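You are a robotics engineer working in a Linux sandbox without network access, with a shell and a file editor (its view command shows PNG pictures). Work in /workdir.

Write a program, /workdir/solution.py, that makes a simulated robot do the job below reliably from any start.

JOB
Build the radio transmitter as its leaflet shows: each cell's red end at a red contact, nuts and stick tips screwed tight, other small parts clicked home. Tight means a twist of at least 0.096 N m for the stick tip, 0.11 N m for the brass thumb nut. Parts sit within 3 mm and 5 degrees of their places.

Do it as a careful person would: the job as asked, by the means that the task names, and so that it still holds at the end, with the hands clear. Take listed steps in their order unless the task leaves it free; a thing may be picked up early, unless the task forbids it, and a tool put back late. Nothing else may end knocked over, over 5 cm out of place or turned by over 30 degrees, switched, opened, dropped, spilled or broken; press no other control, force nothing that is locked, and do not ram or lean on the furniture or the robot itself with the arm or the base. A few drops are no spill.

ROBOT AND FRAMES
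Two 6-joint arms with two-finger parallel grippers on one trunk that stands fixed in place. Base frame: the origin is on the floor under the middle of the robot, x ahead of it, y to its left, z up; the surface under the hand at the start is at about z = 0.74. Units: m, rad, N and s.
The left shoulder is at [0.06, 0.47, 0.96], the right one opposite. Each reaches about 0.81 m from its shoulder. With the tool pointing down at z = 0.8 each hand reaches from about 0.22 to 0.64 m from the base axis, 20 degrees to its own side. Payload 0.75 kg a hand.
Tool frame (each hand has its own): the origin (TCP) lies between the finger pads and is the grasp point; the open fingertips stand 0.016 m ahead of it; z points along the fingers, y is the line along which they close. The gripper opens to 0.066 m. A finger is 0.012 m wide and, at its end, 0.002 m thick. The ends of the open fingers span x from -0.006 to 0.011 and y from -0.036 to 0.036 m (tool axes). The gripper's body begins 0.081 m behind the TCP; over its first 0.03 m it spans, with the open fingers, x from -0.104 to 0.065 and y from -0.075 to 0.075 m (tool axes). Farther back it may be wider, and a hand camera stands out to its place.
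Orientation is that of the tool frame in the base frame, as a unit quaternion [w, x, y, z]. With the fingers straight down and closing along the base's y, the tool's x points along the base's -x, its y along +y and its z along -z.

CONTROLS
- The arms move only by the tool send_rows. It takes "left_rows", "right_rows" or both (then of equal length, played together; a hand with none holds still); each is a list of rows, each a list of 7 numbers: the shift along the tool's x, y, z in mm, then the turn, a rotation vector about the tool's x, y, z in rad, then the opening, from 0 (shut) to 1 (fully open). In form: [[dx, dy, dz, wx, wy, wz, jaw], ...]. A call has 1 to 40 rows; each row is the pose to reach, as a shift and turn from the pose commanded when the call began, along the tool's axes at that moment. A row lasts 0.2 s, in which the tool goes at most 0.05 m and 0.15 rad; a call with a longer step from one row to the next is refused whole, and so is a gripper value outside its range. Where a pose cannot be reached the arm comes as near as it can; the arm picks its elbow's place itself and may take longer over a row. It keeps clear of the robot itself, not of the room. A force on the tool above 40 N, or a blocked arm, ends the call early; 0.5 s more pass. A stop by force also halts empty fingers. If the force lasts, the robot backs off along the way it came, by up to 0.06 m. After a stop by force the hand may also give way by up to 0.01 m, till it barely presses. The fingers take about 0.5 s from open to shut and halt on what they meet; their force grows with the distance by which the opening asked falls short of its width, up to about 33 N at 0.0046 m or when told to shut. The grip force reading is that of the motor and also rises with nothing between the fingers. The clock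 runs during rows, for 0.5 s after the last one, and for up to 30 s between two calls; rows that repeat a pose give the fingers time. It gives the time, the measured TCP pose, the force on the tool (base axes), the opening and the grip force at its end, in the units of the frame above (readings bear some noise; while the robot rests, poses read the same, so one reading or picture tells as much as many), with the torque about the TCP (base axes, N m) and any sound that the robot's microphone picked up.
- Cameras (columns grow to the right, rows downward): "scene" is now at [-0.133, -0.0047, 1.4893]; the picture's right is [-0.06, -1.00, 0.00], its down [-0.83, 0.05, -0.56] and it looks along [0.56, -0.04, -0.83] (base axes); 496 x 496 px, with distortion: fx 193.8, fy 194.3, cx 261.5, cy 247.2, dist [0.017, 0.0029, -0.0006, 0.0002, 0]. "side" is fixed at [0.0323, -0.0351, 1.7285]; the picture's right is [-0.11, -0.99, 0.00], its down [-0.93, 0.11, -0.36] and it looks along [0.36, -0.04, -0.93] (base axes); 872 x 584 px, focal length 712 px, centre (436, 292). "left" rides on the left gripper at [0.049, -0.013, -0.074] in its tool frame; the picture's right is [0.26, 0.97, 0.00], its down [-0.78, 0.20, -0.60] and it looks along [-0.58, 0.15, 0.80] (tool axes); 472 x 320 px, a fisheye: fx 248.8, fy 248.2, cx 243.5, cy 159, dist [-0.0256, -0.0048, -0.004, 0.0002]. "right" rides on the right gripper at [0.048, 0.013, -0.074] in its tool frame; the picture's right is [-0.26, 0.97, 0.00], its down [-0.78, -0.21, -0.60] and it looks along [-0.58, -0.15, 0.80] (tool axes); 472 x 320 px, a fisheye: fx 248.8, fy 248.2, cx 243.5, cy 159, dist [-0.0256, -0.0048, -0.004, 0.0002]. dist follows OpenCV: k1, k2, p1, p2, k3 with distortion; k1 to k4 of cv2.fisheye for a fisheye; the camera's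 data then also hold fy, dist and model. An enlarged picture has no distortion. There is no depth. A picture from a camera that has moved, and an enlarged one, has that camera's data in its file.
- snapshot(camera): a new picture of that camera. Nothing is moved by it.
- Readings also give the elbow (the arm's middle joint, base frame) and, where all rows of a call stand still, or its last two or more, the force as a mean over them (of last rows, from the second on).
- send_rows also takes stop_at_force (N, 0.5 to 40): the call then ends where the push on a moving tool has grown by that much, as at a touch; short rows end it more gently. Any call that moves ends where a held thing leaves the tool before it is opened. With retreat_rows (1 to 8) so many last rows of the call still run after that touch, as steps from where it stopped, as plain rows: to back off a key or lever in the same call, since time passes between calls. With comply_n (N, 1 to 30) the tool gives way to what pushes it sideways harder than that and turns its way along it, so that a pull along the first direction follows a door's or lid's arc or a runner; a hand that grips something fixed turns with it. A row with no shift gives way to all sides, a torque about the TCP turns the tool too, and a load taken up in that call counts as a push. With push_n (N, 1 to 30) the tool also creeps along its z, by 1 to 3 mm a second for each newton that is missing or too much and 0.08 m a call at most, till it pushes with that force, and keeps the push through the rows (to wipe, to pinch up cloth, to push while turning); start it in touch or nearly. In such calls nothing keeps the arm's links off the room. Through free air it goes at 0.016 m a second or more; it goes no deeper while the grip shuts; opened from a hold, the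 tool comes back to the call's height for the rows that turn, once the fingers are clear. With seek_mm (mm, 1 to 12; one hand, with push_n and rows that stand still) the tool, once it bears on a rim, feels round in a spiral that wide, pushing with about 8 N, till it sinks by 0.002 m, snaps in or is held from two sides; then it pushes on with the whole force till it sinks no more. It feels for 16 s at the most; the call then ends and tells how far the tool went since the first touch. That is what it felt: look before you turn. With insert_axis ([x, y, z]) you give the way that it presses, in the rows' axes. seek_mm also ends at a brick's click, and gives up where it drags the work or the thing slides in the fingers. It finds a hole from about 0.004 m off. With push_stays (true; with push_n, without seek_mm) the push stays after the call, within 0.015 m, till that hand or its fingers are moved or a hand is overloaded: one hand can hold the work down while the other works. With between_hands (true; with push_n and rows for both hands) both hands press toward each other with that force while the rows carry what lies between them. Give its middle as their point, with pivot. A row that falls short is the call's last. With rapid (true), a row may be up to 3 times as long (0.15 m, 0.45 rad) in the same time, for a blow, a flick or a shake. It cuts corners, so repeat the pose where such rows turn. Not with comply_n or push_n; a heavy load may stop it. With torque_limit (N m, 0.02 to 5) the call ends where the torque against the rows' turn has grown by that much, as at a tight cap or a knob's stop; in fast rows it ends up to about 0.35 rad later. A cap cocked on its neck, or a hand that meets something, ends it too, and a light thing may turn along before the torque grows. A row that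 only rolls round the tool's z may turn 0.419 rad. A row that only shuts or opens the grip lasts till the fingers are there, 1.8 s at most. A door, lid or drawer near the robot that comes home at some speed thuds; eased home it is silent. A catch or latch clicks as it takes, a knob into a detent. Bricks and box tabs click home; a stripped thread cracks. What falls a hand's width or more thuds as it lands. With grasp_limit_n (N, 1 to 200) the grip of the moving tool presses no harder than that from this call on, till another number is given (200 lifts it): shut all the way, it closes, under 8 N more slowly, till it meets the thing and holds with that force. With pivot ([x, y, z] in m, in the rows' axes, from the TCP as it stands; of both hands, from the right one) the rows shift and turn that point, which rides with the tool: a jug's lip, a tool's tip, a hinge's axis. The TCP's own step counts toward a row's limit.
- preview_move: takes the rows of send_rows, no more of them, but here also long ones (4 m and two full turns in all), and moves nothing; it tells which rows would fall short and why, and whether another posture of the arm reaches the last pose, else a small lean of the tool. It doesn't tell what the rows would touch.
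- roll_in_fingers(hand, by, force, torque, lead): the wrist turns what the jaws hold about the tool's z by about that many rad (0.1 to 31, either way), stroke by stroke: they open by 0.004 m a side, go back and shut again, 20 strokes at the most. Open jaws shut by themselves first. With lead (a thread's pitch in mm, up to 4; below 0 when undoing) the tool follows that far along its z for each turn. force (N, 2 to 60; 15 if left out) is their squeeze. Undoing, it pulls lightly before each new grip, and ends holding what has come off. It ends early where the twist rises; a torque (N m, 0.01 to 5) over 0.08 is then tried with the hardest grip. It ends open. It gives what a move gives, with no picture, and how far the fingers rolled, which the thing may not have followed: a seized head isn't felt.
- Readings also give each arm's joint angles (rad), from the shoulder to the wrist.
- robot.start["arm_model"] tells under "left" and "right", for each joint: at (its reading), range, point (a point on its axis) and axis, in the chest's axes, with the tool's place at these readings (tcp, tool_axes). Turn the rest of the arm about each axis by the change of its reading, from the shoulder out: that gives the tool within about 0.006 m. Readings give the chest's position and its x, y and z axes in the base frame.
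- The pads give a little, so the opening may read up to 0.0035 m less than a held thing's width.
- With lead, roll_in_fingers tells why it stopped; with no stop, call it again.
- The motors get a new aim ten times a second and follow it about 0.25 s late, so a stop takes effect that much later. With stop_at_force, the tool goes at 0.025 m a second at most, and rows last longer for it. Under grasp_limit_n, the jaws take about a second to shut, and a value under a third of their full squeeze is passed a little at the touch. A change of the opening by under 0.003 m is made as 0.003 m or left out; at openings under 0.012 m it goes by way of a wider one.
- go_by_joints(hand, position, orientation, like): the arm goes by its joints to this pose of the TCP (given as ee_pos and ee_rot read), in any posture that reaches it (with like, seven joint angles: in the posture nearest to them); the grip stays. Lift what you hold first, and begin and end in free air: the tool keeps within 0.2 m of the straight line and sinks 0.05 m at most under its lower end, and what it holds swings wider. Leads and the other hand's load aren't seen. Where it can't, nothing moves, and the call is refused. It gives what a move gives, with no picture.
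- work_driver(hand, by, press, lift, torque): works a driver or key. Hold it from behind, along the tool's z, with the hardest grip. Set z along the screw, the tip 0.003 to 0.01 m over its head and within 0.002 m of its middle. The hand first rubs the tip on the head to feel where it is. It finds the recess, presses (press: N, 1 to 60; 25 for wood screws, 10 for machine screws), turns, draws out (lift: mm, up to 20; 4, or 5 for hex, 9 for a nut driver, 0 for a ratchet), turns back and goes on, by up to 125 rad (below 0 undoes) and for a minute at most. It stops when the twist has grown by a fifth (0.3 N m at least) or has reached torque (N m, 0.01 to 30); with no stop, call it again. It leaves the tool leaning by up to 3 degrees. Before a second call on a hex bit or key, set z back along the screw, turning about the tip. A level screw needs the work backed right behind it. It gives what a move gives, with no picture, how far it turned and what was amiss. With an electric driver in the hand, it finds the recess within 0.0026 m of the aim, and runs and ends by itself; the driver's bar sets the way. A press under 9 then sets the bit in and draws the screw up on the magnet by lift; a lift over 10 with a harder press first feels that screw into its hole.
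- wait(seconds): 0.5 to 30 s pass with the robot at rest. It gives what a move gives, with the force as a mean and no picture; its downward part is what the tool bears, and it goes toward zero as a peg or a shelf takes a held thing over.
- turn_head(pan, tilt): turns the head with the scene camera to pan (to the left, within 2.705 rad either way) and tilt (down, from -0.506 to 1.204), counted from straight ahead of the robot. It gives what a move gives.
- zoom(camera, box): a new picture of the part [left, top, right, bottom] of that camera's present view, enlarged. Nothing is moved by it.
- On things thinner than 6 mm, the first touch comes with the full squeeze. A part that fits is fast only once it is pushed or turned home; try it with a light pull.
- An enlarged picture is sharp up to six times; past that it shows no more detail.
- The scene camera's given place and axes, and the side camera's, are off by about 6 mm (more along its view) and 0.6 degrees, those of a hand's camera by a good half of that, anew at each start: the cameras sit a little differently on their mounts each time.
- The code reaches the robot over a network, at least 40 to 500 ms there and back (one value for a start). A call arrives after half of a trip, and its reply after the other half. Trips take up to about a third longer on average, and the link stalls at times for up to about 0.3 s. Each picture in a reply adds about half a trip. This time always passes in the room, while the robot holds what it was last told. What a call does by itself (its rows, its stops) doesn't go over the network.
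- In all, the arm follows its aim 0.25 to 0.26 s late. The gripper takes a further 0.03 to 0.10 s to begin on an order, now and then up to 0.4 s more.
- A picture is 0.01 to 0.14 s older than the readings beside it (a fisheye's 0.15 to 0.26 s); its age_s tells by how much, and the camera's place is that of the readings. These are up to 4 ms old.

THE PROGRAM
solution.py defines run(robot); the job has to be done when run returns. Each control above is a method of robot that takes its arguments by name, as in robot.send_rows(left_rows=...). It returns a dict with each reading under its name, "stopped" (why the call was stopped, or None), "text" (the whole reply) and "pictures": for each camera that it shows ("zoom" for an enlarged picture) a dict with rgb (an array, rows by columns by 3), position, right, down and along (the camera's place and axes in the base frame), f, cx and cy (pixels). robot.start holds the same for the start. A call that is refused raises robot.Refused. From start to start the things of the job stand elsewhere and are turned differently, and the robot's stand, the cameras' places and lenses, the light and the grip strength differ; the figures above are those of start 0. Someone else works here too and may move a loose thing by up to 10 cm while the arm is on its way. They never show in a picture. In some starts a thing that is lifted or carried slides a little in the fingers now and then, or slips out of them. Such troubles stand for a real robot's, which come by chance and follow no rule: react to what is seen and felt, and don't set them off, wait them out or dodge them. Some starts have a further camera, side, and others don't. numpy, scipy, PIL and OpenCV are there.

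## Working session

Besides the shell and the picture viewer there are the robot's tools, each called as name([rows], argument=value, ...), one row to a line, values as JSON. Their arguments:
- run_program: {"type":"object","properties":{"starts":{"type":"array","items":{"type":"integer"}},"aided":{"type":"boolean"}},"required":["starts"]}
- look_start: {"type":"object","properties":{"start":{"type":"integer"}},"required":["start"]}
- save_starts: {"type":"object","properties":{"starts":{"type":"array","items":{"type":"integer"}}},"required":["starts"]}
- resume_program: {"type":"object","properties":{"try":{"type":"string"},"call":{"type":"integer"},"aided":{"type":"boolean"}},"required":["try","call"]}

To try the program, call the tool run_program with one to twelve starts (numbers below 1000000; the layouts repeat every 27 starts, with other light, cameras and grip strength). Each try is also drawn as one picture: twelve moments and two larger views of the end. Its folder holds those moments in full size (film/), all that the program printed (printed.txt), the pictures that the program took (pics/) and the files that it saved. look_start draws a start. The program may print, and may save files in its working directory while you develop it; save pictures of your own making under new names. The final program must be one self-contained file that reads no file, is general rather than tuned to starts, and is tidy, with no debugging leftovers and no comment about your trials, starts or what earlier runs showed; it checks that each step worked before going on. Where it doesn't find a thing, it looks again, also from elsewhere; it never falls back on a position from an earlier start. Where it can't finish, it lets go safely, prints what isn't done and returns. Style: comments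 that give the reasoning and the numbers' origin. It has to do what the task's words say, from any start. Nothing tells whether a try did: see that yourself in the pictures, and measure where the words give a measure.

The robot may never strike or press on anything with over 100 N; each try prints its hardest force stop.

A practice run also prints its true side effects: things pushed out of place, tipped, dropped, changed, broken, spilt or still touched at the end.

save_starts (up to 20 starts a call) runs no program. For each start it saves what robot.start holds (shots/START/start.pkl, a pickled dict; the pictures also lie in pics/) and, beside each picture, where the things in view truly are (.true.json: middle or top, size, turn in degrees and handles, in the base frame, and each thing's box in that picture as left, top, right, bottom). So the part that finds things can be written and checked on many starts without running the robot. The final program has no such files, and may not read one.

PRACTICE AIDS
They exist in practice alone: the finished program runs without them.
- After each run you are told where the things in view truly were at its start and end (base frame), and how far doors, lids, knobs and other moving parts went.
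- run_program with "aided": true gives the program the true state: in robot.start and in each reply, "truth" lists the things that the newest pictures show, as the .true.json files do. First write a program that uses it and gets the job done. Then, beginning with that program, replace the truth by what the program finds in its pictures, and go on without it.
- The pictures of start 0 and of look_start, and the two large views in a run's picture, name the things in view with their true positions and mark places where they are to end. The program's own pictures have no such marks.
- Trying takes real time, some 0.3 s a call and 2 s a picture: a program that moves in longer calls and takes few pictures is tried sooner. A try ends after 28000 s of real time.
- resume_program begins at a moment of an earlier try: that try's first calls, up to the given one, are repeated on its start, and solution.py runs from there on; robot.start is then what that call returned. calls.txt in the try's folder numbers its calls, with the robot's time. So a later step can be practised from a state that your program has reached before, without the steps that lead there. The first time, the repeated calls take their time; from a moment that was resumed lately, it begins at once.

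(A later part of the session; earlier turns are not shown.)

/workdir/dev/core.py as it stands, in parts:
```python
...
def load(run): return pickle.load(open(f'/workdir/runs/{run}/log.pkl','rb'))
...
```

```bash
cd /workdir && cat src/30_kinematics.py src/40_hand.py
```

```text
# ----------------------------------------------------------------------------------------------
# The arm's geometry (robot.start["arm_model"], turned back to all joints at zero), in the frame
# of its shoulder: a turret, two pitch joints, then roll, pitch and roll about one wrist point.
# ----------------------------------------------------------------------------------------------

SHOULDERS = {'left': np.array([60.0, 470, 960]), 'right': np.array([60.0, -470, 960])}
JOINT_SIGNS = {'left': np.array([-1, 1, 1, -1, 1, -1]), 'right': np.ones(6)}
UPPER_ARM, FOREARM, HAND = np.array([59.6, 0, 300]), 300.0, 199.8
UPPER_LENGTH, UPPER_LEAN = np.linalg.norm(UPPER_ARM), np.arctan2(UPPER_ARM[0], UPPER_ARM[2])
JOINT_LOW = np.array([-3.054, -1.815, 0.035, -3.054, -1.833, -3.054])
JOINT_HIGH = np.array([3.054, 1.222, 3.107, 3.054, 2.199, 3.054])


def about_y(a):
    c, s = np.cos(a), np.sin(a)
    return np.array([[c, 0, s], [0, 1, 0], [-s, 0, c]])


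def about_z(a):
    c, s = np.cos(a), np.sin(a)
    return np.array([[c, -s, 0], [s, c, 0], [0, 0, 1]])


def linkage(q):
    """The tool's pose, and a point on each joint's axis and its direction."""
    turret = about_z(q[0])
    upper = turret @ about_y(q[1])
    fore = upper @ about_y(q[2])
    rolled = fore @ about_z(q[3])
    tool = rolled @ about_y(q[4]) @ about_z(q[5])
    elbow = upper @ UPPER_ARM
    wrist = elbow + FOREARM * fore[:, 2]
    points = np.array([np.zeros(3), np.zeros(3), elbow, wrist, wrist, wrist])
    axes = np.array([EZ, turret[:, 1], turret[:, 1], fore[:, 2], rolled[:, 1], tool[:, 2]])
    return pose(wrist + HAND * tool[:, 2], tool), points, axes


def forward(q):
    return linkage(q)[0]


def jacobian(q):
    """The nudge of the tool per radian of each joint (columns)."""
    T, points, axes = linkage(q)
    return np.vstack([np.cross(axes, T[:3, 3] - points).T, axes.T])


def inverse(T):
    """Joint angles (elbow up, wrist bent down) for a tool pose; the arm is straight if it is too far."""
    wrist = T[:3, 3] - HAND * T[:3, 2]
    bend = np.arccos(np.clip((wrist @ wrist - UPPER_LENGTH ** 2 - FOREARM ** 2)
                             / (2 * UPPER_LENGTH * FOREARM), -1, 1))
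    turret = np.arctan2(wrist[1], wrist[0])
    shoulder = (np.arctan2(np.hypot(wrist[0], wrist[1]), wrist[2]) - UPPER_LEAN
                - np.arctan2(FOREARM * np.sin(bend), UPPER_LENGTH + FOREARM * np.cos(bend)))
    elbow = bend + UPPER_LEAN
    R = (about_z(turret) @ about_y(shoulder + elbow)).T @ T[:3, :3]
    return np.array([turret, shoulder, elbow, np.arctan2(R[1, 2], R[0, 2]),
                     np.arccos(np.clip(R[2, 2], -1, 1)), np.arctan2(R[2, 1], -R[2, 0])])
# ----------------------------------------------------------------------------------------------
# One arm with its gripper and camera. All poses here are true poses in the bench frame.
# ----------------------------------------------------------------------------------------------

# The hand cameras' nominal places in the tool frame, from the robot's description.
MOUNTS = {side: pose([48.64, s * 12.88, -74.1],
                     np.c_[[-s * 0.2561, 0.9666, 0], [-0.7756, -s * 0.2056, -0.5967], [-0.5769, -s * 0.1527, 0.8024]])
          for side, s in (('left', -1), ('right', 1))}
JAW_OPEN = 66.0
PAD = np.array([3.5, 0, 9])                         # middle of the fingers' ends, in the tool frame
STIFFNESS = np.array([65, 270, 230, 45, 130, 9.0])    # N m / rad, measured with the hand held fast


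def orthonormal(R):
    u, _, v = np.linalg.svd(R)
    return u @ v


def camera_pose(picture):
    return pose(1000 * np.array(picture['position']),
                orthonormal(np.c_[picture['right'], picture['down'], picture['along']]))


def view_of(picture, T):
    # The pictures count pixels from the corner of the first one, numpy from its middle.
    return View(picture['rgb'], picture['f'], picture['cx'] - 0.5, picture['cy'] - 0.5, T)


def weight_torques(q):
    """Rough torque (N m) of the arm's own weight on each joint; only its trend with posture matters."""
    T, points, axes = linkage(q)
    masses = ((1.2, points[2] / 2, 1), (1.0, (points[2] + points[4]) / 2, 2), (0.5, points[4], 3),
              (0.9, T[:3, 3] - 110 * T[:3, 2], 5))
    moments = np.array([sum(m * (c - points[j]) for m, c, last in masses if last >= j) for j in range(6)])
    return -9.81e-3 * (moments[:, 1] * axes[:, 0] - moments[:, 0] * axes[:, 1])


def sag_and_friction(q):
    """How far weight pulls each joint past its aim, and how far friction can hold it back (rad).

    The shares are fitted to free moves; the shoulder's friction grows with its load.
    """
    give = weight_torques(q) / STIFFNESS
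    return (give * [0, 0.48, 0.27, 0.4, 0.7, 0],
            np.array([0.0028, 0.001 + 0.3 * abs(give[1]), 0.007, 0.0025, 0.0035, 0.0025]))


def lag(q, way):
    """Where the joints rest, counted from their aim, after moving in these directions."""
    sag, friction = sag_and_friction(q)
    return sag - way * friction


class Calibration:
    """Where an arm and its camera truly are for given joint readings, learnt from its own pictures.

    The unknowns x: an offset for each joint (0-5), how far shoulder, elbow and wrist bend under the
    arm's weight (6-8), a nudge of the shoulder (9-14) and one of the camera on its mount (15-20).
    """

    def __init__(self, side, shoulder):
        self.shoulder, self.nominal_mount = shoulder, MOUNTS[side]
        self.doubt = np.r_[np.array([2, 1.5, 1.5, 3, 3, 3]) * DEG, np.array([0.1, 0.2, 0.3]) * DEG,
                           [8, 8, 4], np.array([0.1, 0.1, 0.5]) * DEG, [4, 4, 4], np.full(3, 0.4 * DEG)]
        self.x, self.cov = np.zeros(21), np.diag(self.doubt ** 2)
        self.sightings, self.mount_sighting = [], None

    @property
    def base(self):
        return nudged(self.shoulder, self.x[9:15])

    @property
    def mount(self):
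        return nudged(self.nominal_mount, self.x[15:21])

    def bends(self, q):
        """The joints' true angles minus their readings, per unit of x[:9]."""
        return np.c_[np.eye(6), np.diag(weight_torques(q))[:, [1, 2, 4]]]

    def tool(self, q):
        return self.base @ forward(q + self.bends(q) @ self.x[:9])

    def joints(self, T):
        """The readings at which the tool is truly at T."""
        q = inverse(inv(self.base) @ T)
        return q - self.bends(q) @ self.x[:9]

    def camera(self, q, bends):
        """The camera's pose and its nudge per unit of each unknown."""
        base = self.base
        T, points, axes = linkage(q + bends @ self.x[:9])
        T, points, axes = base @ T, apply(base, points), axes @ base[:3, :3].T
        eye = T @ self.mount
        rate = np.zeros((6, 21))
        rate[:, :9] = np.vstack([np.cross(axes, eye[:3, 3] - points).T, axes.T]) @ bends
        rate[:, 9:15] = np.eye(6)
        rate[:3, 12:15] = -skew(eye[:3, 3] - base[:3, 3])
        rate[:, 15:] = np.kron(np.eye(2), T[:3, :3])
        return eye, rate

    def camera_doubt(self, q):
        rate = self.camera(q, self.bends(q))[1]
        return rate @ self.cov @ rate.T + spread(0.6, 0.15)

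    def learn(self, q=None, eye=None, cov=None):
        """Take in a measured camera pose; the first ones, spread over many postures, are always kept."""
        if q is not None:
            # The readings themselves scatter by about 0.35 mm and 0.06 degrees.
            self.sightings.append((q, self.bends(q), eye, np.linalg.inv(cov + spread(0.35, 0.06))))
            del self.sightings[12:-40]
        for _ in range(3 if len(self.sightings) < 8 else 1):
            information = np.diag(self.doubt ** -2.0)
            pull = -information @ self.x
            for joints, bends, seen, weight in self.sightings:
                expected, rate = self.camera(joints, bends)
                miss = gap(expected, seen)
                weight = weight / (1 + miss @ weight @ miss / 30)
                information += rate.T @ weight @ rate
                pull += rate.T @ weight @ miss
            if self.mount_sighting is not None:
                seen, weight = self.mount_sighting
                information[15:, 15:] += weight
                pull[15:] += weight @ gap(self.mount, seen)
            self.cov = np.linalg.inv(information)
            self.x = self.x + self.cov @ pull


class Hand:
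    def __init__(self, robot, side, bench):
        self.robot, self.side = robot, side
        self.lens = robot.start['pictures'][side]
        self.model = Calibration(side, inv(bench) @ pose(SHOULDERS[side]))
        self.read(robot.start)
        self.aim = self.q.copy()            # the joint angles last commanded, as far as known
        self.opening = self.width
        self.way = np.zeros(6)              # each joint's last direction, 0 where it is not known

    # ---- readings ----

    def read(self, reply):
        side = self.side
        coarse = np.delete(reply[side + '_joint angles'], 2) * JOINT_SIGNS[side]
        w, x, y, z = reply[side + '_ee_rot']
        told = pose(1000 * np.array(reply[side + '_ee_pos']) - SHOULDERS[side],
                    Rotation.from_quat([x, y, z, w]).as_matrix())
        # Joint and tool readings are rounded differently; together they are finer than either.
        weight = np.r_[np.full(3, 1 / 0.2), np.full(3, 1 / 0.0008)]
        self.q = coarse + np.linalg.lstsq(np.vstack([jacobian(coarse) * weight[:, None], np.eye(6) / 0.0006]),
                                          np.r_[gap(forward(coarse), told) * weight, np.zeros(6)], rcond=None)[0]
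        self.width = 1000 * reply[side + '_gripper_width']
        self.force = np.array(reply.get(side + '_mean force', reply[side + '_contact_force']))
        self.torque = np.array(reply[side + '_ft_torque'])
        self.reply = reply

    def call(self, name, **arguments):
        reply = getattr(self.robot, name)(**arguments)
        self.read(reply)
        return reply

    @property
    def T(self):
        return self.model.tool(self.q)

    # ---- moving ----

    def play(self, aims, openings=None, **options):
        """Send one row for each of these joint aims."""
        openings = [self.opening] * len(aims) if openings is None else openings
        reply = None
        while aims:
            rows, origin = [], inv(forward(self.aim))
            for q, opening in zip(aims[:40], openings):
                M = origin @ forward(q)
                turn = rotvec(M[:3, :3])
                if rows and np.linalg.norm(turn) > 2.0:
                    break
                rows.append([float(v) for v in (*M[:3, 3], *turn, np.clip(opening / JAW_OPEN, 0, 1))])
            reply = self.call('send_rows', **{self.side + '_rows': rows}, **options)
            self.aim, self.opening = aims[len(rows) - 1], openings[len(rows) - 1]
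            aims, openings = aims[len(rows):], openings[len(rows):]
            if reply['stopped']:
                self.aim = self.q - lag(self.q, 0)
                break
        return reply

    def line(self, T, pace=1.0):
        """Joint angles along the straight line from here to T, 40 mm and 0.12 rad apart at full pace."""
        start = self.T
        g = gap(start, T)
        n = int(max(np.linalg.norm(g[:3]) / 40, np.linalg.norm(g[3:]) / 0.12) / pace) + 1
        return [self.model.joints(nudged(start, g * k / n)) for k in range(1, n + 1)]

    def follow(self, path, load=None, hold=1, **options):
        """Lead the joints along a path, aiming past each point by what sag and friction will take.

        load is a force (N, bench axes) that the fingertips are to exert on top of that.
        """
        aims, before, last, way = [], self.q, self.q, self.way
        for q in path:
            way, last = np.clip((q - last) / 0.002, -1, 1), q
            aims.append(q - lag(q, way) + (0 if load is None else self.strain(q, load)))
        rows = []
        for aim in aims:
            rows += self.steps_to(aim, rows[-1] if rows else None)
        reply = self.play(rows + rows[-1:] * hold, **options)
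        self.way = np.sign(way) * (np.abs(self.q - before) > 0.01)
        return reply

    def move(self, T, pace=1.0, **options):
        return self.follow(self.line(T, pace), **options)

    def inch(self, T, point, sink=0.0, **options):
        """One fine step that brings a point of the tool over where it lies at pose T, and sink mm lower.

        Turret and wrist take the sideways error. The shoulder's friction is worth a centimetre, so it
        is never asked to turn back, and the elbow hardly moves the tool outwards when the arm is long.
        """
        here = self.T
        miss = np.r_[0.8 * (apply(T, point) - apply(here, point))[:2], -sink, 0, 0, 0]
        rate = jacobian(self.q)
        rate[:3] -= skew(here[:3, :3] @ point) @ rate[3:]
        weight = np.r_[4, 4, 2, np.full(3, 1 / 0.03)]
        rate, ease = rate * weight[:, None], np.array([0.05, 0.05 if sink else 0.001, 0.004, 0.004, 0.02, 0.004])
        step = np.linalg.solve(rate.T @ rate + np.diag(ease ** -2), rate.T @ (miss * weight))
        aim = self.aim + step
        # The turret stays put till its aim is about 0.003 rad ahead, on either side.
        if abs(step[0]) < 0.0006:
            aim[0] = self.aim[0]
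        elif np.sign(step[0]) * (self.aim[0] - self.q[0]) < 0.002:
            aim[0] = self.q[0] + step[0] + 0.002 * np.sign(step[0])
        return self.play(self.steps_to(aim, pace=0.25) + [aim], **options)

    def strain(self, q, force):
        """How far the aim must lie beyond the joints for the pads to exert a force."""
        arm = forward(q)[:3, :3] @ PAD
        return jacobian(q).T @ np.r_[force, np.cross(arm, force)] / 1000 / STIFFNESS

    def relax(self):
        """Aim at where the joints are, so that the hand neither presses nor springs when it lets go."""
        aim = self.q - lag(self.q, 0)
        self.way = np.zeros(6)
        return self.play(self.steps_to(aim, pace=0.3) + [aim])

    def steps_to(self, aim, start=None, pace=1.0):
        """Joint aims along the straight line to aim, each within a row's limits (50 mm, 0.15 rad)."""
        start = self.aim if start is None else start
        n = 1
        while True:
            aims = [start + (aim - start) * k / n for k in range(n + 1)]
            poses = [forward(q) for q in aims]
            gaps = np.array([gap(a, b) for a, b in zip(poses, poses[1:])])
            need = max(np.linalg.norm(gaps[:, :3], axis=1).max() / 40, np.linalg.norm(gaps[:, 3:], axis=1).max() / 0.13,
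                       np.abs(aim - start).max() / n / 0.15) / pace
            if need <= 1:
                return aims[1:]
            n = max(n + 1, int(n * need))

    def jump(self, T):
        """Go to T by the joints; this also makes the commanded pose known again."""
        q = self.model.joints(T)
        q, self.way = q - lag(q, np.sign(q - self.q)), np.zeros(6)
        goal = forward(q)
        x, y, z, w = Rotation.from_matrix(goal[:3, :3]).as_quat()
        self.call('go_by_joints', hand=self.side, position=[float(v) for v in (goal[:3, 3] + SHOULDERS[self.side]) / 1000],
                  orientation=[float(v) for v in (w, x, y, z)],
                  like=[float(v) for v in np.insert(q * JOINT_SIGNS[self.side], 2, 0)])
        self.aim = q

    def rest(self, rows=1):
        return self.play([self.aim] * rows)

    def set_jaws(self, opening, rows=2, **options):
        return self.play([self.aim] * rows, [opening] * rows, **options)

    # ---- looking ----

    def look(self, point, span):
        """An enlarged picture about span mm wide around a point; the camera is placed as the model has it."""
        lens = self.lens
        ray = apply(inv(self.T @ self.model.mount), point)
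        off_axis = np.arctan2(np.hypot(*ray[:2]), ray[2])
        radius = off_axis * (1 + sum(k * off_axis ** (2 * i + 2) for i, k in enumerate(lens['dist'])))
        middle = np.array([lens['cx'], lens['cy']]) + lens['f'] * radius * unit(ray[:2])
        size = np.array(lens['rgb'].shape[1::-1])
        half = np.clip(lens['f'] * np.arctan(span / 2 / np.linalg.norm(ray)), size[0] / 12, size[1] / 2)
        middle = np.clip(middle, half, size - half)
        picture = self.robot.zoom(camera=self.side,
                                  box=[float(v) for v in (*(middle - half), *(middle + half))])['pictures']['zoom']
        # The joints creep a little after a move, which the picture's own reading tells.
        told = shifted(camera_pose(picture), -SHOULDERS[self.side]) @ inv(MOUNTS[self.side])
        weight = np.r_[np.full(3, 1 / 0.3), np.full(3, 1 / 0.0008)]
        self.q = self.q + np.linalg.lstsq(np.vstack([jacobian(self.q) * weight[:, None], np.eye(6) / 0.001]),
                                          np.r_[gap(forward(self.q), told) * weight, np.zeros(6)], rcond=None)[0]
        return view_of(picture, self.T @ self.model.mount)


def place_camera(view, mesh, cov, backdrop=None, seek=True):
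    """Correct the view's camera pose (with covariance cov) by fixed things; gives the fit and the new covariance."""
    # Moving the camera one way is moving the things the other way, about the bench's origin.
    carry = np.eye(6)
    carry[:3, 3:] = skew(view.T[:3, 3])
    fit = align([view], mesh, np.eye(4), carry @ cov @ carry.T, [backdrop], seek=seek)
    back = np.linalg.inv(carry)
    return Fit(inv(fit.T) @ view.T, back @ fit.cov @ back.T, fit.match, fit.count)
```

```bash
cd /workdir && cat dev/core2.py dev/base.py dev/exp.py; cat solution.py
```

```text
import sys,glob,pickle,time; sys.path.insert(0,'/workdir/dev'); sys.path.insert(0,'/workdir')
for _f in sorted(glob.glob('/workdir/src/*.py')): exec(compile(open(_f).read(),_f,'exec'))
_s=open('/workdir/dev/core.py').read(); exec(_s[_s.index('def load(run)'):])
from mont import mont
np.set_printoptions(precision=2,suppress=True,linewidth=200)
SHORT={'brass thumb nut':'nut','display module':'display','lithium cell':'cell','radio module':'radio','stick tip':'tip','stick unit':'stick','transmitter aerial':'aerial','transmitter cover':'cover','trim knob':'knob'}
import numpy as np, os, time, sys, pickle, cv2
from scipy.spatial.transform import Rotation as Rot
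np.set_printoptions(precision=4,suppress=True,linewidth=200)
def q2R(q): return Rot.from_quat([q[1],q[2],q[3],q[0]]).as_matrix()
def R2q(R):
    q=Rot.from_matrix(R).as_quat(); return [float(q[3]),float(q[0]),float(q[1]),float(q[2])]
def rv(v): return cv2.Rodrigues(np.asarray(v,float))[0]
def logR(R): return Rot.from_matrix(R).as_rotvec()
def Rz(a): return rv([0,0,a])
def Ry(a): return rv([0,a,0])
def Rx(a): return rv([a,0,0])
D=np.pi/180
DOWN=np.diag([-1.,1,-1])
def tool(yaw,tilt=0,roll=0):
    """yaw of the camera's forward direction; tilt>0: fingers point forward"""
    return Rz(yaw*D)@Ry(-tilt*D)@Rx(roll*D)@DOWN
class Dev:
    def __init__(s,robot):
        s.robot=robot; s.r=robot.start; s.n=0; s.log=[]; s.jaw={'left':1.,'right':1.}
        s.t0=time.time()
    def call(s,name,**k):
        t=time.time()
        r=getattr(s.robot,name)(**k); s.n+=1
        if 'left_ee_pos' in r: s.r=r
        s.log.append(dict(name=name,k=k,r=r,last={a:b for a,b in s.r.items() if a!='pictures'},dt=time.time()-t))
        return r
    def save(s):
        pickle.dump(dict(start=s.robot.start,log=s.log),open('log.pkl','wb'))
    def pose(s,h): return np.array(s.r[h+'_ee_pos']),q2R(s.r[h+'_ee_rot'])
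    def goj(s,h,p,R): return s.call('go_by_joints',hand=h,position=[float(x) for x in p],orientation=R2q(R))
    def rel(s,h,dp,dR=None,jaw=None,step=0.03,astep=0.12,hold=1,**k):
        p,R=s.pose(h)
        d=R.T@np.asarray(dp,float); w=np.zeros(3) if dR is None else R.T@logR(dR)
        if jaw is not None: s.jaw[h]=jaw
        n=int(max(1,np.ceil(np.linalg.norm(d)/step),np.ceil(np.linalg.norm(w)/astep)))
        rows=[[*(d*1000*min(1,(i+1)/n)),*(w*min(1,(i+1)/n)),s.jaw[h]] for i in range(n+hold)]
        return s.call('send_rows',**{h+'_rows':[[float(x) for x in r] for r in rows]},**k)
    def to(s,h,p,R,it=1,**k):
        for i in range(it):
            p0,R0=s.pose(h); r=s.rel(h,np.asarray(p)-p0,R@R0.T,**k)
        return r
    def zoom(s,cam,c,z):
        W,H={'left':(472,320),'right':(472,320),'side':(872,584),'scene':(496,496)}[cam]
        w,h=W/z/2,H/z/2
        cx=min(max(c[0],w),W-w);cy=min(max(c[1],h),H-h)
        return s.call('zoom',camera=cam,box=[cx-w,cy-h,cx+w,cy+h])['pictures']['zoom']
    def snap(s,cam): return s.call('snapshot',camera=cam)['pictures'][cam]
def proj(p,X):
    X=np.atleast_2d(X)-p['position']; c=np.stack([X@p['right'],X@p['down'],X@p['along']],1)
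    x,y=c[:,0]/c[:,2],c[:,1]/c[:,2]
    m=p.get('model')
    if m=='fisheye':
        r=np.hypot(x,y)+1e-12;t=np.arctan(r);k=p['dist'];s=t*(1+k[0]*t**2+k[1]*t**4+k[2]*t**6+k[3]*t**8)/r;x,y=x*s,y*s
    elif m=='radial':
        k=p['dist'];r2=x*x+y*y;s=1+k[0]*r2+k[1]*r2**2+k[4]*r2**3
        x,y=x*s+2*k[2]*x*y+k[3]*(r2+2*x*x),y*s+k[2]*(r2+2*y*y)+2*k[3]*x*y
    return np.stack([p['f']*x+p['cx'],p.get('fy',p['f'])*y+p['cy']],1)
SH={'left':np.array([0.06,0.47,0.96]),'right':np.array([0.06,-0.47,0.96])}
def reach(h,p,R): return np.linalg.norm(np.asarray(p)-0.2*R[:,2]-SH[h])
CAMP={'left':np.array([0.0488,-0.0128,-0.0742]),'right':np.array([0.0488,0.0128,-0.0742])}
CAMA={'left':np.array([-0.577,0.1523,0.8024]),'right':np.array([-0.577,-0.1523,0.8024])}
from core import *
import os
class Lab:
    def __init__(s,robot,state=None):
        s.robot=robot=Spy(robot); s.rng=np.random.default_rng(3); s.out=[]
        s.CASE=Mesh(case_pieces(CASE_P))
        s.park={'left':pose([-150,440,260],tool_R(0)),'right':pose([-150,-430,260],tool_R(0))}
        if state:
            S=pickle.load(open(f'/workdir/runs/{state}/state.pkl','rb')); s.bench=S['bench']; s.H={}; s.mem=S['mem']
            for side,d in S['H'].items():
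                h=Hand.__new__(Hand); h.__dict__.update(d); h.robot=robot; m=Calibration.__new__(Calibration); m.__dict__.update(d['model']); h.model=m; s.H[side]=h; h.__dict__.setdefault('way',np.zeros(6)); h.__dict__.setdefault('loaded',False)
            s.calls0=S['calls']
        else:
            s.bench=true_bench(robot.start); s.H={k:Hand(robot,k,s.bench) for k in ('left','right')}; s.mem={}; s.calls0=0
    def save(s):
        n=s.calls0+len(s.robot.log)
        pickle.dump(dict(bench=s.bench,mem=s.mem,calls=n,H={k:{**{a:b for a,b in h.__dict__.items() if a not in('robot','reply')},'model':h.model.__dict__} for k,h in s.H.items()}),open('state.pkl','wb'))
        pickle.dump(dict(out=s.out,log=s.robot.log,H={k:h.model.__dict__ for k,h in s.H.items()}),open('log.pkl','wb')); print('calls',n)
    def keep(s,tag,h,v,**k):
        s.out.append(dict(tag=tag,side=h.side,v=vdump(v),q=h.q.copy(),tool=h.T,width=h.width,**k))
    def locate(s,h,span=230,at=(0,0,15)):
        v=h.look(np.array(at,float),span); F=Mesh(finger_pieces(h.width))
        fit=place_camera(v,s.CASE,h.model.camera_doubt(h.q),Drawing(v,[(BOARD,np.eye(4)),(F,h.T)]))
        err=gap(v.T,fit.T); v.T=fit.T
        fit=place_camera(v,s.CASE,spread(3,1),Drawing(v,[(BOARD,np.eye(4)),(F,v.T@inv(h.model.mount))]),seek=False); v.T=fit.T
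        if fit.match>0.55: h.model.learn(h.q,fit.T,fit.cov)
        s.keep('case',h,v,match=fit.match,err=err); return v
    def goto(s,h,target,dist,zmin=65,tilts=(-55,30),lean=0.3):
        for i in range(3000):
            P=view_pose(h,np.array(target,float),dist+i*0.03,s.rng.uniform(-180,180),s.rng.uniform(*tilts),s.rng.uniform(-15,15),lean)
            if okpose(h,P,zmin): break
        else: return False
        h.jump(P); h.rest(2); return True
    def calibrate(s,n=7,sides=('left','right')):
        for k in s.H: s.H[k].jump(s.park[k])
        s.mem['truth']=s.truth()
        for k in sides:
            h=s.H[k]
            for i in range(n): s.goto(h,(0,0,15),s.rng.uniform(190,240),100); s.locate(h)
            h.jump(s.park[k])
    def truth(s):
        T=s.robot.snapshot(camera='side')['truth']
        return [(t['name'],np.array(t['centre'])*1000-s.bench[:3,3],t['yaw'],t['tilt']) for t in T if t['name'] not in('grey project board','folded club t-shirt','dusting brush','flux jar')]
def between(A,B,s): return nudged(A,gap(A,B)*s)
def glide(h,T,pace=1.0,lag=None,hold=0,**o):
    """straight line from the pose aimed at now to T"""
    lag0=h.q-h.aim if lag is None else lag
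    A=h.model.tool(h.aim+lag0); g=gap(A,T)
    n=int(max(np.linalg.norm(g[:3])/40,np.linalg.norm(g[3:])/0.12)/pace)+1
    aims=[h.model.joints(between(A,T,k/n))-lag0 for k in range(1,n+1)]
    return h.play(aims+[aims[-1]]*hold,**o)
def reach(h,T,tol=1.0,ztol=2.5,n=6,verbose=False):
    for i in range(n):
        e=gap(h.T,T)
        if verbose: print('  reach',e[:3],e[3:]/DEG)
        if np.hypot(*e[:2])<tol and abs(e[2])<ztol: break
        d=h.model.joints(T)-h.q
        h.play(h.steps_to(h.aim+d)+[h.aim+d])
    return gap(h.T,T)
def brief(r): return {k:v for k,v in r.items() if k not in('pictures','truth','text') and not k.startswith(('left_','right_','chest','head'))}
def tail(r): return ' | '.join(l for l in r['text'].split('\n') if not l.startswith(('left_','right_','chest','head','time_s','truth')))[:600]
def st(h,tag,r=None):
    T=h.T; print('%-10s p'%tag,T[:3,3],'F',h.force,'M',h.torque,'w %.1f'%h.width,'gf',h.reply[h.side+'_finger_force'],'lag',np.round((h.q-h.aim)*1000).astype(int), tail(r) if r else '')
HEIGHT=dict(cell=65,stick=57,radio=43,display=19,nut=13,knob=15,tip=20,aerial=92,cover=50)
MESH={n:mesh_of(n) for n in PARTS}
def backdrop(v,h,extra=()): return Drawing(v,[(BOARD,np.eye(4)),(Mesh(finger_pieces(h.width)),h.T)]+list(extra))
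def grasp(point,closing,approach,pad=(3.5,0,9)):
    z=unit(approach); y=unit(closing); R=np.c_[np.cross(y,z),y,z]; return pose(np.array(point,float)-R@np.array(pad,float),R)
def reach_of(h,T): return np.linalg.norm(apply(inv(h.model.base)@T,[0,0,-HAND]))
def survey(L,h,name,cands,n=2,cov=None,zmin=100):
    c=apply(cands[0],[0,0,HEIGHT[name]/2]); V=[];K=[]
    for i in range(n):
        assert L.goto(h,c,190 if name=='cover' else 180,zmin,tilts=(-55,10)); v=h.look(c,210 if name=='cover' else HEIGHT[name]+50); V.append(v); K.append(backdrop(v,h)); L.keep(name,h,v)
    fits=[align(V,MESH[name],T,spread(2.5,3) if cov is None else cov,K) for T in cands]; f=max(fits,key=lambda f:f.match)
    print('survey',name,[round(float(g.match),2) for g in fits],f.T[:3,3],f.T[:3,2]); return f.T
def inhand(L,h,name,held,cov=None,extra=()):
    c=apply(h.T@held,[0,0,HEIGHT[name]/2]); v=h.look(c,200 if name=='cover' else HEIGHT[name]+35); T=h.T
    f=align([v],MESH[name],T@held,spread([1.2,0.4,1.2],[1,3,1],T[:3,:3]) if cov is None else cov,[backdrop(v,h,extra)])
    new=inv(T)@f.T; g=gap(held,new); print('inhand %.2f n%d'%(f.match,f.count),g[:3],g[3:]/DEG,'sd',np.sqrt(np.diag(f.cov))[:3]); L.keep('inhand',h,v,T=f.T,name=name); return new
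def snap(L,h,tag,c,span=90): L.keep(tag,h,h.look(np.array(c,float),span))
def pick(L,h,name,Tp,G,opening,up=70,**o):
    P=Tp@G; print('pick reach %.0f'%reach_of(h,P),h.model.joints(P))
    h.jump(shifted(P,[0,0,up])); h.set_jaws(opening); glide(h,shifted(P,[0,0,20]),hold=1); reach(h,shifted(P,[0,0,15]),1.0,4)
    glide(h,shifted(P,[0,0,2]),0.3,hold=1); e=reach(h,P,1.2,1.5,3); print('at grasp',e[:3])
    r=h.set_jaws(0,3,**o); st(h,'closed',r); held=inv(h.T)@Tp
    glide(h,shifted(P,[0,0,up]),0.6,hold=1); return held
def tail(r): return ' | '.join(l for l in r['text'].split('\n') if not l.startswith(('left_','right_','chest','head','time_s','truth','right joints','left joints','stops so')))[:600]
def sp(h,held,seat,tag,r=None):
    g=gap(seat,h.T@held); print('%-8s'%tag,g[:3],g[3:]/DEG,'F',h.force,'M',h.torque,'w %.1f'%h.width,tail(r) if r else '')
def hover(L,h,held,seat,dz,up=60):
    P=seat@inv(held); print('place reach %.0f'%reach_of(h,P),h.model.joints(P))
    h.jump(shifted(P,[0,0,up])); glide(h,shifted(P,[0,0,dz+6]),0.6,hold=1); reach(h,shifted(P,[0,0,dz]),0.8,2.5,8); sp(h,held,seat,'hover')
def down(h,held): return [float(v) for v in -forward(h.aim)[2,:3]]
def away(L,h,opening,up=70):
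    r=h.set_jaws(opening,3); st(h,'opened',r); glide(h,shifted(h.T,[0,0,up]),0.6,lag=h.droop(h.q),hold=1)
def tool_dir(lean_to,tilt): # approach direction when the wrist leans toward this azimuth
    return -np.array([np.sin(tilt*DEG)*np.cos(lean_to*DEG),np.sin(tilt*DEG)*np.sin(lean_to*DEG),np.cos(tilt*DEG)])
STIFF=np.array([65,270,230,45,130,9.])
def lean(h,F,at,M=(0,0,0)):
    """aim offset that makes the tool exert force F (bench axes) at the point"""
    T=h.T; w=np.r_[np.array(F,float)/1000,np.cross(np.array(at)-T[:3,3],F)/1000+M]
    return jacobian(h.q).T@w/STIFF
def lag_down(h): return np.array([0,0.010,0.004,0,0.003,0])
def press(h,held,seat,F,dz=None,rows=3):
    z=(h.T@held)[2,3]-seat[2,3] if dz is None else dz
    goal=h.model.joints(shifted(seat,[0,0,z])@inv(held))-h.lag0+lean(h,[0,0,-F],h.T[:3,3]+h.T[:3,:3]@[3.5,0,9])
    return h.play([h.aim+(goal-h.aim)*min(1,(k+1)/(rows-1)) for k in range(rows)])
def unload(h): return h.play([h.aim+(h.q-h.droop(h.q)-h.aim)*s for s in (0.5,1,1)])
def case_at(L,h,span=200,extra=()):
    v=h.look(np.array([0,0,15.]),span); f=align([v],L.CASE,np.eye(4),spread([3,3,.4],[.1,.1,2]),[backdrop(v,h,extra)]); print('case %.2f'%f.match,gap(np.eye(4),f.T)*[1,1,1,57,57,57]); return f.T
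def best_G(h,Tp,seat,point,closing,approach,pad=(3.5,0,9),flip=None):
    Gs=[grasp(point,s*np.array(closing,float),approach,pad) for s in (1,-1)]
    if flip is not None: return Gs[flip]
    return min(Gs,key=lambda G:max(abs(h.model.joints(T@G)[5]) for T in (Tp,seat)))

def descend(h,P,top,bottom,step=3.0,log=None):
    h.move(shifted(P,[0,0,top]),0.6)
    for z in np.linspace(top,bottom,int(np.ceil((top-bottom)/step))+1)[1:]:
        h.move(shifted(P,[0,0,z]))
        if log is not None: log.append(gap(shifted(P,[0,0,z]),h.T)[:3])
def pick(L,h,name,Tp,G,opening,up=70,**o):
    P=Tp@G; print('pick reach %.0f'%reach_of(h,P),h.model.joints(P))
    h.jump(shifted(P,[0,0,up])); h.set_jaws(opening); log=[]; descend(h,P,22,0,5.5,log); print('at grasp',np.array(log).round(1).tolist())
    r=h.set_jaws(0,3,**o); held=inv(h.T)@Tp; print('w %.1f'%h.width,tail(r))
    h.move(shifted(P,[0,0,up]),0.6); return held
def hover(L,h,held,seat,dz,up=60):
    P=seat@inv(held); print('place reach %.0f'%reach_of(h,P),h.model.joints(P))
    h.jump(shifted(P,[0,0,up])); log=[]; descend(h,P,dz+10,dz,2.5,log); print('hover',np.array(log).round(1).tolist())
def press(h,held,seat,F,dz=None,ahead=0.5):
    z=(h.T@held)[2,3]-seat[2,3]-ahead if dz is None else dz
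    return h.move(shifted(seat,[0,0,z])@inv(held),load=np.array([0,0,-F]),hold=2)
def away(L,h,opening,up=70):
    h.relax(); r=h.set_jaws(opening,3); print('opened',tail(r)); h.move(shifted(h.T,[0,0,up]),0.6)
def insert(L,h,name,held,seat,dz,forces,opening,pull=True,up=80):
    hover(L,h,held,seat,dz,up)
    for z in np.arange(dz-2.5,-2,-2.5):
        r=h.move(shifted(seat,[0,0,z])@inv(held)); sp(h,held,seat,'z%d'%z,r)
        if gap(seat,h.T@held)[2]>z+2: break
    for n in forces:
        r=press(h,held,seat,n); sp(h,held,seat,'push%d'%n,r)
    h.relax(); held=inhand(L,h,name,held); sp(h,held,seat,'unload')
    if pull:
        for z in (2,4):
            r=h.move(shifted(seat,[0,0,z])@inv(held)); sp(h,held,seat,'pull%d'%z,r)
        snap(L,h,'pulled',seat[:3,3]+[0,0,10]); h.move(seat@inv(held)); r=press(h,held,seat,forces[-1]); sp(h,held,seat,'push',r)
    away(L,h,opening); snap(L,h,'after',seat[:3,3]+[0,0,10])
Ly=lambda y:about_z(y*DEG)@about_y(np.pi/2)
def lab(state):
    def deco(f):
        def run(robot):
            L=Lab(robot,state)
            try: f(L)
            finally: L.save()
        return run
    return deco

def err(h,P,point): return apply(h.T,point)-apply(P,point)
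def settle(h,P,point,dz,tol=0.6,n=10,log=None):
    """come down till point is dz above its place at P and within tol sideways"""
    h.move(shifted(P,[0,0,dz+7]),0.5)
    for i in range(n+6):
        e=err(h,P,point)
        if log is not None: log.append(e.round(1).tolist())
        if e[2]<dz+1 and (np.hypot(*e[:2])<tol or i>=n): break
        h.inch(P,point,float(np.clip(e[2]-dz,0,2.5)) if e[2]>dz+1 else 0)
def pick(L,h,name,Tp,G,opening,up=70,point=PAD,**o):
    P=Tp@G; print('pick reach %.0f'%reach_of(h,P),h.model.joints(P))
    h.jump(shifted(P,[0,0,up])); h.set_jaws(opening); log=[]; settle(h,P,point,0,1.0,5,log); print('at grasp',len(log),log[-1])
    r=h.set_jaws(0,3,**o); held=inv(h.T)@Tp; print('w %.1f'%h.width,tail(r))
    h.move(shifted(P,[0,0,up]),0.6); return held
def hover(L,h,held,seat,dz,up=60):
    P=seat@inv(held); print('place reach %.0f'%reach_of(h,P),h.model.joints(P))
    h.jump(shifted(P,[0,0,up])); log=[]; settle(h,P,held[:3,3],dz,0.5,10,log); print('hover',len(log),log[-1])
def sinkin(h,held,seat,steps,d=1.5):
    for i in range(steps):
        r=h.inch(seat@inv(held),held[:3,3],d); sp(h,held,seat,'sink',r)

def put(L,h,held,T,opening,up=60,dz=0.5):
    P=T@inv(held); print('put reach %.0f'%reach_of(h,P),h.model.joints(P))
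    h.jump(shifted(P,[0,0,up])); settle(h,P,held[:3,3],dz,3,0); r=h.set_jaws(opening,3); print('opened',tail(r)); h.move(shifted(h.T,[0,0,up]),0.6)
def push(h,held,seat,forces):
    for n in forces:
        r=press(h,held,seat,n); sp(h,held,seat,'push%d'%n,r)
        if 'heard' in r['text']: break
def only(L,*names): print([(t[0],t[1].round(0).tolist(),t[2],t[3]) for t in L.truth() if any(n in t[0] for n in names)])
import sys; sys.path.insert(0,'/workdir/dev')
from exp import *
SHORT={'brass thumb nut':'nut','display module':'display','lithium cell':'cell','radio module':'radio','stick tip':'tip','stick unit':'stick','transmitter aerial':'aerial','transmitter cover':'cover','trim knob':'knob'}
@lab(None)
def run(L):
    R=L.robot
    for k in L.H: L.H[k].jump(inv(L.bench)@pose([335,440 if k=='left' else -440,1010],tool_R(0)))
    r=R.snapshot(camera='scene'); p=r['pictures']['scene']; L.out.append(dict(tag='scene',pic=p,bench=L.bench,truth=r['truth']))
    v=view_of(p,inv(L.bench)@camera_pose(p))
    for y in (-230,0,230):
        px=v.project(np.array([[x,y+b,z] for x in(-250,180) for b in(-135,135) for z in(0,60)])); c=(px.min(0)+px.max(0))/2; half=max((px.max(0)-px.min(0)).max()/2,42)
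        p=R.zoom(camera='scene',box=[float(a) for a in (*(c-half),*(c+half))])['pictures']['zoom']; L.out.append(dict(tag='zoom',pic=p))
    for k in ('left','right'):
        h=L.H[k]
        for i in range(5): L.goto(h,(0,0,15),L.rng.uniform(190,240),100); L.locate(h)
        for t in R.snapshot(camera='scene')['truth']:
            c=np.array(t['centre'])*1000-L.bench[:3,3]
            if t['name'] in SHORT and (c[1]>20)==(k=='left'):
                n=SHORT[t['name']]
                if n in('stick','knob','nut') and t['tilt']==0 and c[0]>-190 and L.rng.random()<0.5: continue
                for i in range(2):
                    if not L.goto(h,c,190,100,tilts=(-55,10)): break
                    v=h.look(c,280 if n=='cover' else HEIGHT[n]+70); L.keep(n,h,v,c=c,truth=R.truth)
        h.jump(L.park[k])
```

View /workdir/start0/pics/000_side.png

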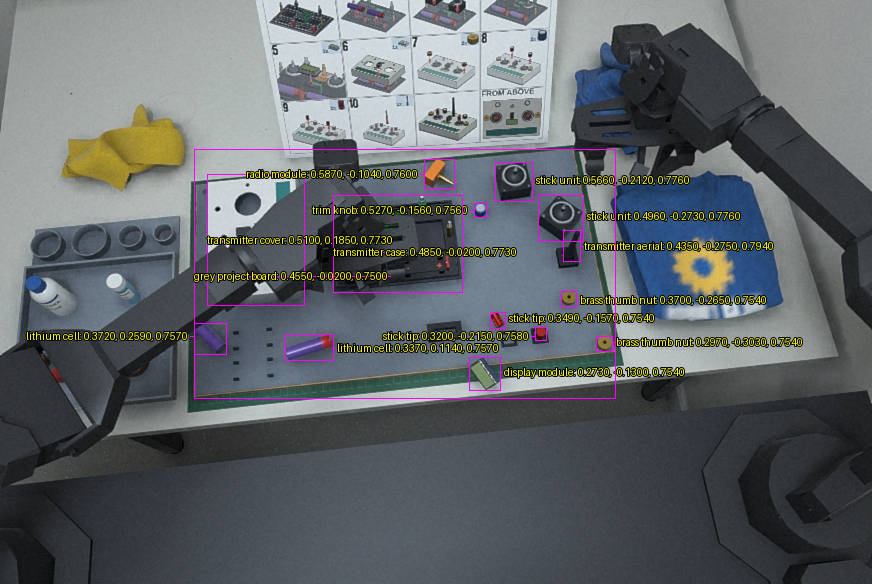

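```bash
cd /workdir && sed -n '/def load(run)/,$p' dev/core.py | head -80; ls shots | tr '\n' ' '; ls shots/1/pics; python3 -c "
import json
d=json.load(open('shots/1/pics/000_scene.true.json'))
print(type(d)); 
for t in (d if isinstance(d,list) else d['things']): print({k:v for k,v in t.items() if k!='box'})
" | cut -c1-260
```

```text
def load(run): return pickle.load(open(f'/workdir/runs/{run}/log.pkl','rb'))
def pic(l): return list(l['r']['pictures'].values())[0]
def q2R(q): return Rotation.from_quat([q[1],q[2],q[3],q[0]]).as_matrix()
def orth(R):
    u,s,v=np.linalg.svd(R); return u@v
def mkview(p,origin=(0,0,0),half=0.0):
    return View(p['rgb'],p['f'],p['cx']-half,p['cy']-half,pose(np.array(p['position'])*1000-origin,orth(np.c_[p['right'],p['down'],p['along']])))
def toolpose(r,h,origin=(0,0,0)): return pose(np.array(r[h+'_ee_pos'])*1000-origin,q2R(r[h+'_ee_rot']))
def overlay(v,things,back=None,scale=2,gamma=0.65,crop=None):
    im=(255*(v.rgb[...,::-1]/255.)**gamma).astype(np.uint8)
    im=cv2.resize(im,None,fx=scale,fy=scale,interpolation=cv2.INTER_CUBIC)
    for i,(m,T) in enumerate(things):
        b=Drawing(v,[t for j,t in enumerate(things) if j!=i],back)
        e=Edges(v,m,T,Drawing(v,[(m,T)],b),7,3000)
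        if not e.count: continue
        f,s=e.nearest_step(np.zeros(e.count),1.5)
        for p,ff,ss in zip(e.pixels,f,s):
            q=np.round((p+0.5)*scale-0.5).astype(int)
            im[q[1]:q[1]+2,q[0]:q[0]+2]=(0,255,0) if ss>0.35 and abs(ff)<1.3 else (0,0,255)
    return im
def refine(builder,P,groups,fixed=(),iters=4,widths=(2.5,1.8,1.3,1.0,1.0,1.0),sig=1.0,verbose=True):
    """groups: list of dict(views,T,cov,backs). Returns refined P; T's are updated."""
    names=[k for k in P if k not in fixed]; P=dict(P); P0=dict(P)
    for g in groups: g.setdefault('T0',g['T'])
    for it in range(iters):
        M=Mesh(builder(P)); dE=np.array([(Mesh(builder({**P,k:P[k]+0.01})).ends-M.ends)/0.01 for k in names])
        n=len(names); A=np.eye(n)/sig**2*0.2; b=np.array([P0[k]-P[k] for k in names])/sig**2*0.2; keep=[]; hits=0;cnt=0; ss=0
        w0=widths[min(it,len(widths)-1)]
        for g in groups:
            T=g['T']; pr=np.linalg.inv(g['cov']+1e-12*np.eye(6)); H=pr.copy(); r=pr@gap(T,g['T0']); B=np.zeros((6,n))
            for v,bk in zip(g['views'],g['backs']):
                e=Edges(v,M,T,Drawing(v,[(M,T)],bk),int(max(7,3*w0)),2000)
                if not e.count: continue
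                mv,J=e.offsets(T); f,s=e.nearest_step(mv,w0); w=s/(1+(f/(0.7*w0))**2)**2/1.5**2
                dl=dE[:,e.edge,0]*(1-e.share[:,None])+dE[:,e.edge,1]*e.share[:,None]
                Jp=np.einsum('knc,nc->nk',dl@T[:3,:3].T,J[:,:3])
                H+=J.T*w@J; r+=J.T@(w*f); B+=J.T*w@Jp; A+=Jp.T*w@Jp; b+=Jp.T@(w*f)
                ok=(s>0.35)&(abs(f)<1.3); hits+=ok.sum(); cnt+=e.count; ss+=(f[ok]**2).sum()
            Hi=np.linalg.inv(H); A-=B.T@Hi@B; b-=B.T@Hi@r; keep.append((Hi,r,B))
        d=np.linalg.solve(A,b)*1.0; sd=np.sqrt(np.diag(np.linalg.inv(A)))
        for k,x in zip(names,d): P[k]+=x
        for g,(Hi,r,B) in zip(groups,keep): g['T']=nudged(g['T'],Hi@(r-B@d))
        if verbose: print(it,'match %.3f rms %.3f maxstep %.2f'%(hits/cnt,np.sqrt(ss/hits),abs(d).max()))
    print(', '.join('%s=%.2f%s'%(k,P[k],'' if s<0.1 else '(%.1f)'%s) for k,s in zip(names,sd)))
    return P
JI=[0,1,3,4,5,6]
def chain(am,q):
    """returns joint points, axes (6) and tool pose in base frame (mm)"""
    T=np.eye(4); P=[];A=[]
    for j,qq in zip(JI,q):
        p=np.array(am['point'][j])*1000+[0,0,960]; a=unit(am['axis'][j])
        P.append(apply(T,p)); A.append(T[:3,:3]@a)
        T=T@about(p,rot(a*(qq-am['at'][j])))
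    return np.array(P),np.array(A),T@pose(np.array(am['tcp'])*1000+[0,0,960],orth(np.array(am['tool_axes']).T))
def fuse(r,h):
    q=np.array(r[h+'_joint angles'])[JI]*JOINT_SIGNS[h]
    g=gap(forward(q),toolpose(r,h,SHOULDERS[h])); w=np.r_[np.ones(3)/0.2,np.ones(3)/0.0008]
    A=np.vstack([jacobian(q)*w[:,None],np.eye(6)/0.0006])
    return q+np.linalg.lstsq(A,np.r_[g*w,np.zeros(6)],rcond=None)[0]
def plot(series,w=470,h=260,title='',lines=True):
    im=np.full((h,w,3),255,np.uint8); X=np.concatenate([s[0] for s in series]);Y=np.concatenate([s[1] for s in series])
    x0,x1,y0,y1=X.min(),X.max()+1e-9,Y.min(),Y.max()+1e-9
    f=lambda x,y:(int(35+(x-x0)/(x1-x0)*(w-45)),int(h-20-(y-y0)/(y1-y0)*(h-35)))
    for a,b,ax in((x0,x1,0),(y0,y1,1)):
        st=10**np.floor(np.log10((b-a)/2)); st*=2 if (b-a)/st>10 else 1
        for v in np.arange(np.ceil(a/st)*st,b,st):
            cv2.line(im,f(v,y0) if ax==0 else f(x0,v),f(v,y1) if ax==0 else f(x1,v),(220,220,220)); cv2.putText(im,'%g'%round(v,4),(f(v,y0)[0]-8,h-5) if ax==0 else (1,f(x0,v)[1]+3),0,0.35,(0,0,0))
    for s,c in zip(series,[(200,0,0),(0,0,220),(0,150,0),(0,140,220),(160,0,160),(90,90,90)]*3):
        P=[f(x,y) for x,y in zip(*s)]
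        for a,b in zip(P,P[1:]):
            if lines: cv2.line(im,a,b,c)
        for a in P: cv2.circle(im,a,2,c,-1)
    cv2.putText(im,title,(45,12),0,0.45,(0,0,0)); return im
class Spy:
    """robot wrapper that logs"""
    def __init__(s,robot): s.robot=robot; s.start=robot.start; s.Refused=robot.Refused; s.log=[]; s.truth=robot.start.get('truth')
    def __getattr__(s,name):
        def f(**k):
            r=getattr(s.robot,name)(**k); s.log.append(dict(name=name,k=k,r={a:b for a,b in r.items() if a!='pictures'}))
            if r.get('truth'): s.truth=r['truth']
0 1 10 100 1001 11 12 123456 13 14 15 16 17 18 19 2 20 21 22 23 24 25 26 27 3 30 4 48 5 5003 53 6 7 77777 8 9 999999 000_left.json
000_left.png
000_left.true.json
000_right.json
000_right.png
000_right.true.json
000_scene.json
000_scene.png
000_scene.true.json
000_side.json
000_side.png
000_side.true.json
<class 'dict'>
{'name': 'stick unit', 'centre': [0.595, -0.07, 0.776], 'size': [0.046, 0.046, 0.057], 'yaw': -98.0, 'tilt': 0, 'foot_top_z': [0.748, 0.805]}
{'name': 'stick unit', 'centre': [0.592, -0.288, 0.776], 'size': [0.046, 0.046, 0.057], 'yaw': -64.0, 'tilt': 0, 'foot_top_z': [0.748, 0.805]}
{'name': 'transmitter cover', 'centre': [0.51, 0.185, 0.773], 'size': [0.19, 0.132, 0.05], 'yaw': 0.0, 'tilt': 0, 'foot_top_z': [0.748, 0.798]}
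{'name': 'lithium cell', 'centre': [0.286, 0.205, 0.757], 'size': [0.065, 0.018, 0.018], 'yaw': 4.0, 'tilt': 0, 'foot_top_z': [0.748, 0.766]}
{'name': 'stick tip', 'centre': [0.32, -0.17, 0.758], 'size': [0.013, 0.013, 0.02], 'yaw': -90.0, 'tilt': 0, 'foot_top_z': [0.748, 0.768]}
{'name': 'trim knob', 'centre': [0.594, -0.137, 0.756], 'size': [0.018, 0.018, 0.015], 'yaw': -74.0, 'tilt': 0, 'foot_top_z': [0.748, 0.763]}
{'name': 'brass thumb nut', 'centre': [0.34, -0.299, 0.754], 'size': [0.02, 0.02, 0.013], 'yaw': -76.0, 'tilt': 0, 'foot_top_z': [0.748, 0.761]}
{'name': 'lithium cell', 'centre': [0.331, 0.087, 0.757], 'size': [0.065, 0.018, 0.018], 'yaw': -3.0, 'tilt': 0, 'foot_top_z': [0.748, 0.766]}
{'name': 'stick tip', 'centre': [0.431, -0.189, 0.755], 'size': [0.013, 0.013, 0.02], 'yaw': 29.0, 'tilt': 90, 'foot_top_z': [0.748, 0.761]}
{'name': 'trim knob', 'centre': [0.571, -0.22, 0.756], 'size': [0.018, 0.018, 0.015], 'yaw': -157.0, 'tilt': 0, 'foot_top_z': [0.748, 0.763]}
{'name': 'brass thumb nut', 'centre': [0.475, -0.287, 0.754], 'size': [0.02, 0.02, 0.013], 'yaw': -162.0, 'tilt': 0, 'foot_top_z': [0.748, 0.761]}
{'name': 'display module', 'centre': [0.357, -0.219, 0.757], 'size': [0.042, 0.024, 0.019], 'yaw': 34.0, 'tilt': 0, 'foot_top_z': [0.748, 0.767]}
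{'name': 'radio module', 'centre': [0.513, -0.147, 0.76], 'size': [0.036, 0.024, 0.043], 'yaw': 124.0, 'tilt': 90, 'foot_top_z': [0.748, 0.772]}
{'name': 'transmitter aerial', 'centre': [0.435, -0.275, 0.794], 'size': [0.013, 0.013, 0.092], 'yaw': -90.0, 'tilt': 0, 'foot_top_z': [0.748, 0.84]}
{'name': 'folded club t-shirt', 'centre': [0.43, -0.468, 0.771], 'size': [0.215, 0.244, 0.021], 'yaw': -89.0, 'tilt': 0, 'foot_top_z': [0.761, 0.781]}
{'name': 'folded club t-shirt', 'centre': [0.438, -0.463, 0.75], 'size': [0.215, 0.244, 0.021], 'yaw': -91.0, 'tilt': 0, 'foot_top_z': [0.738, 0.762]}
```

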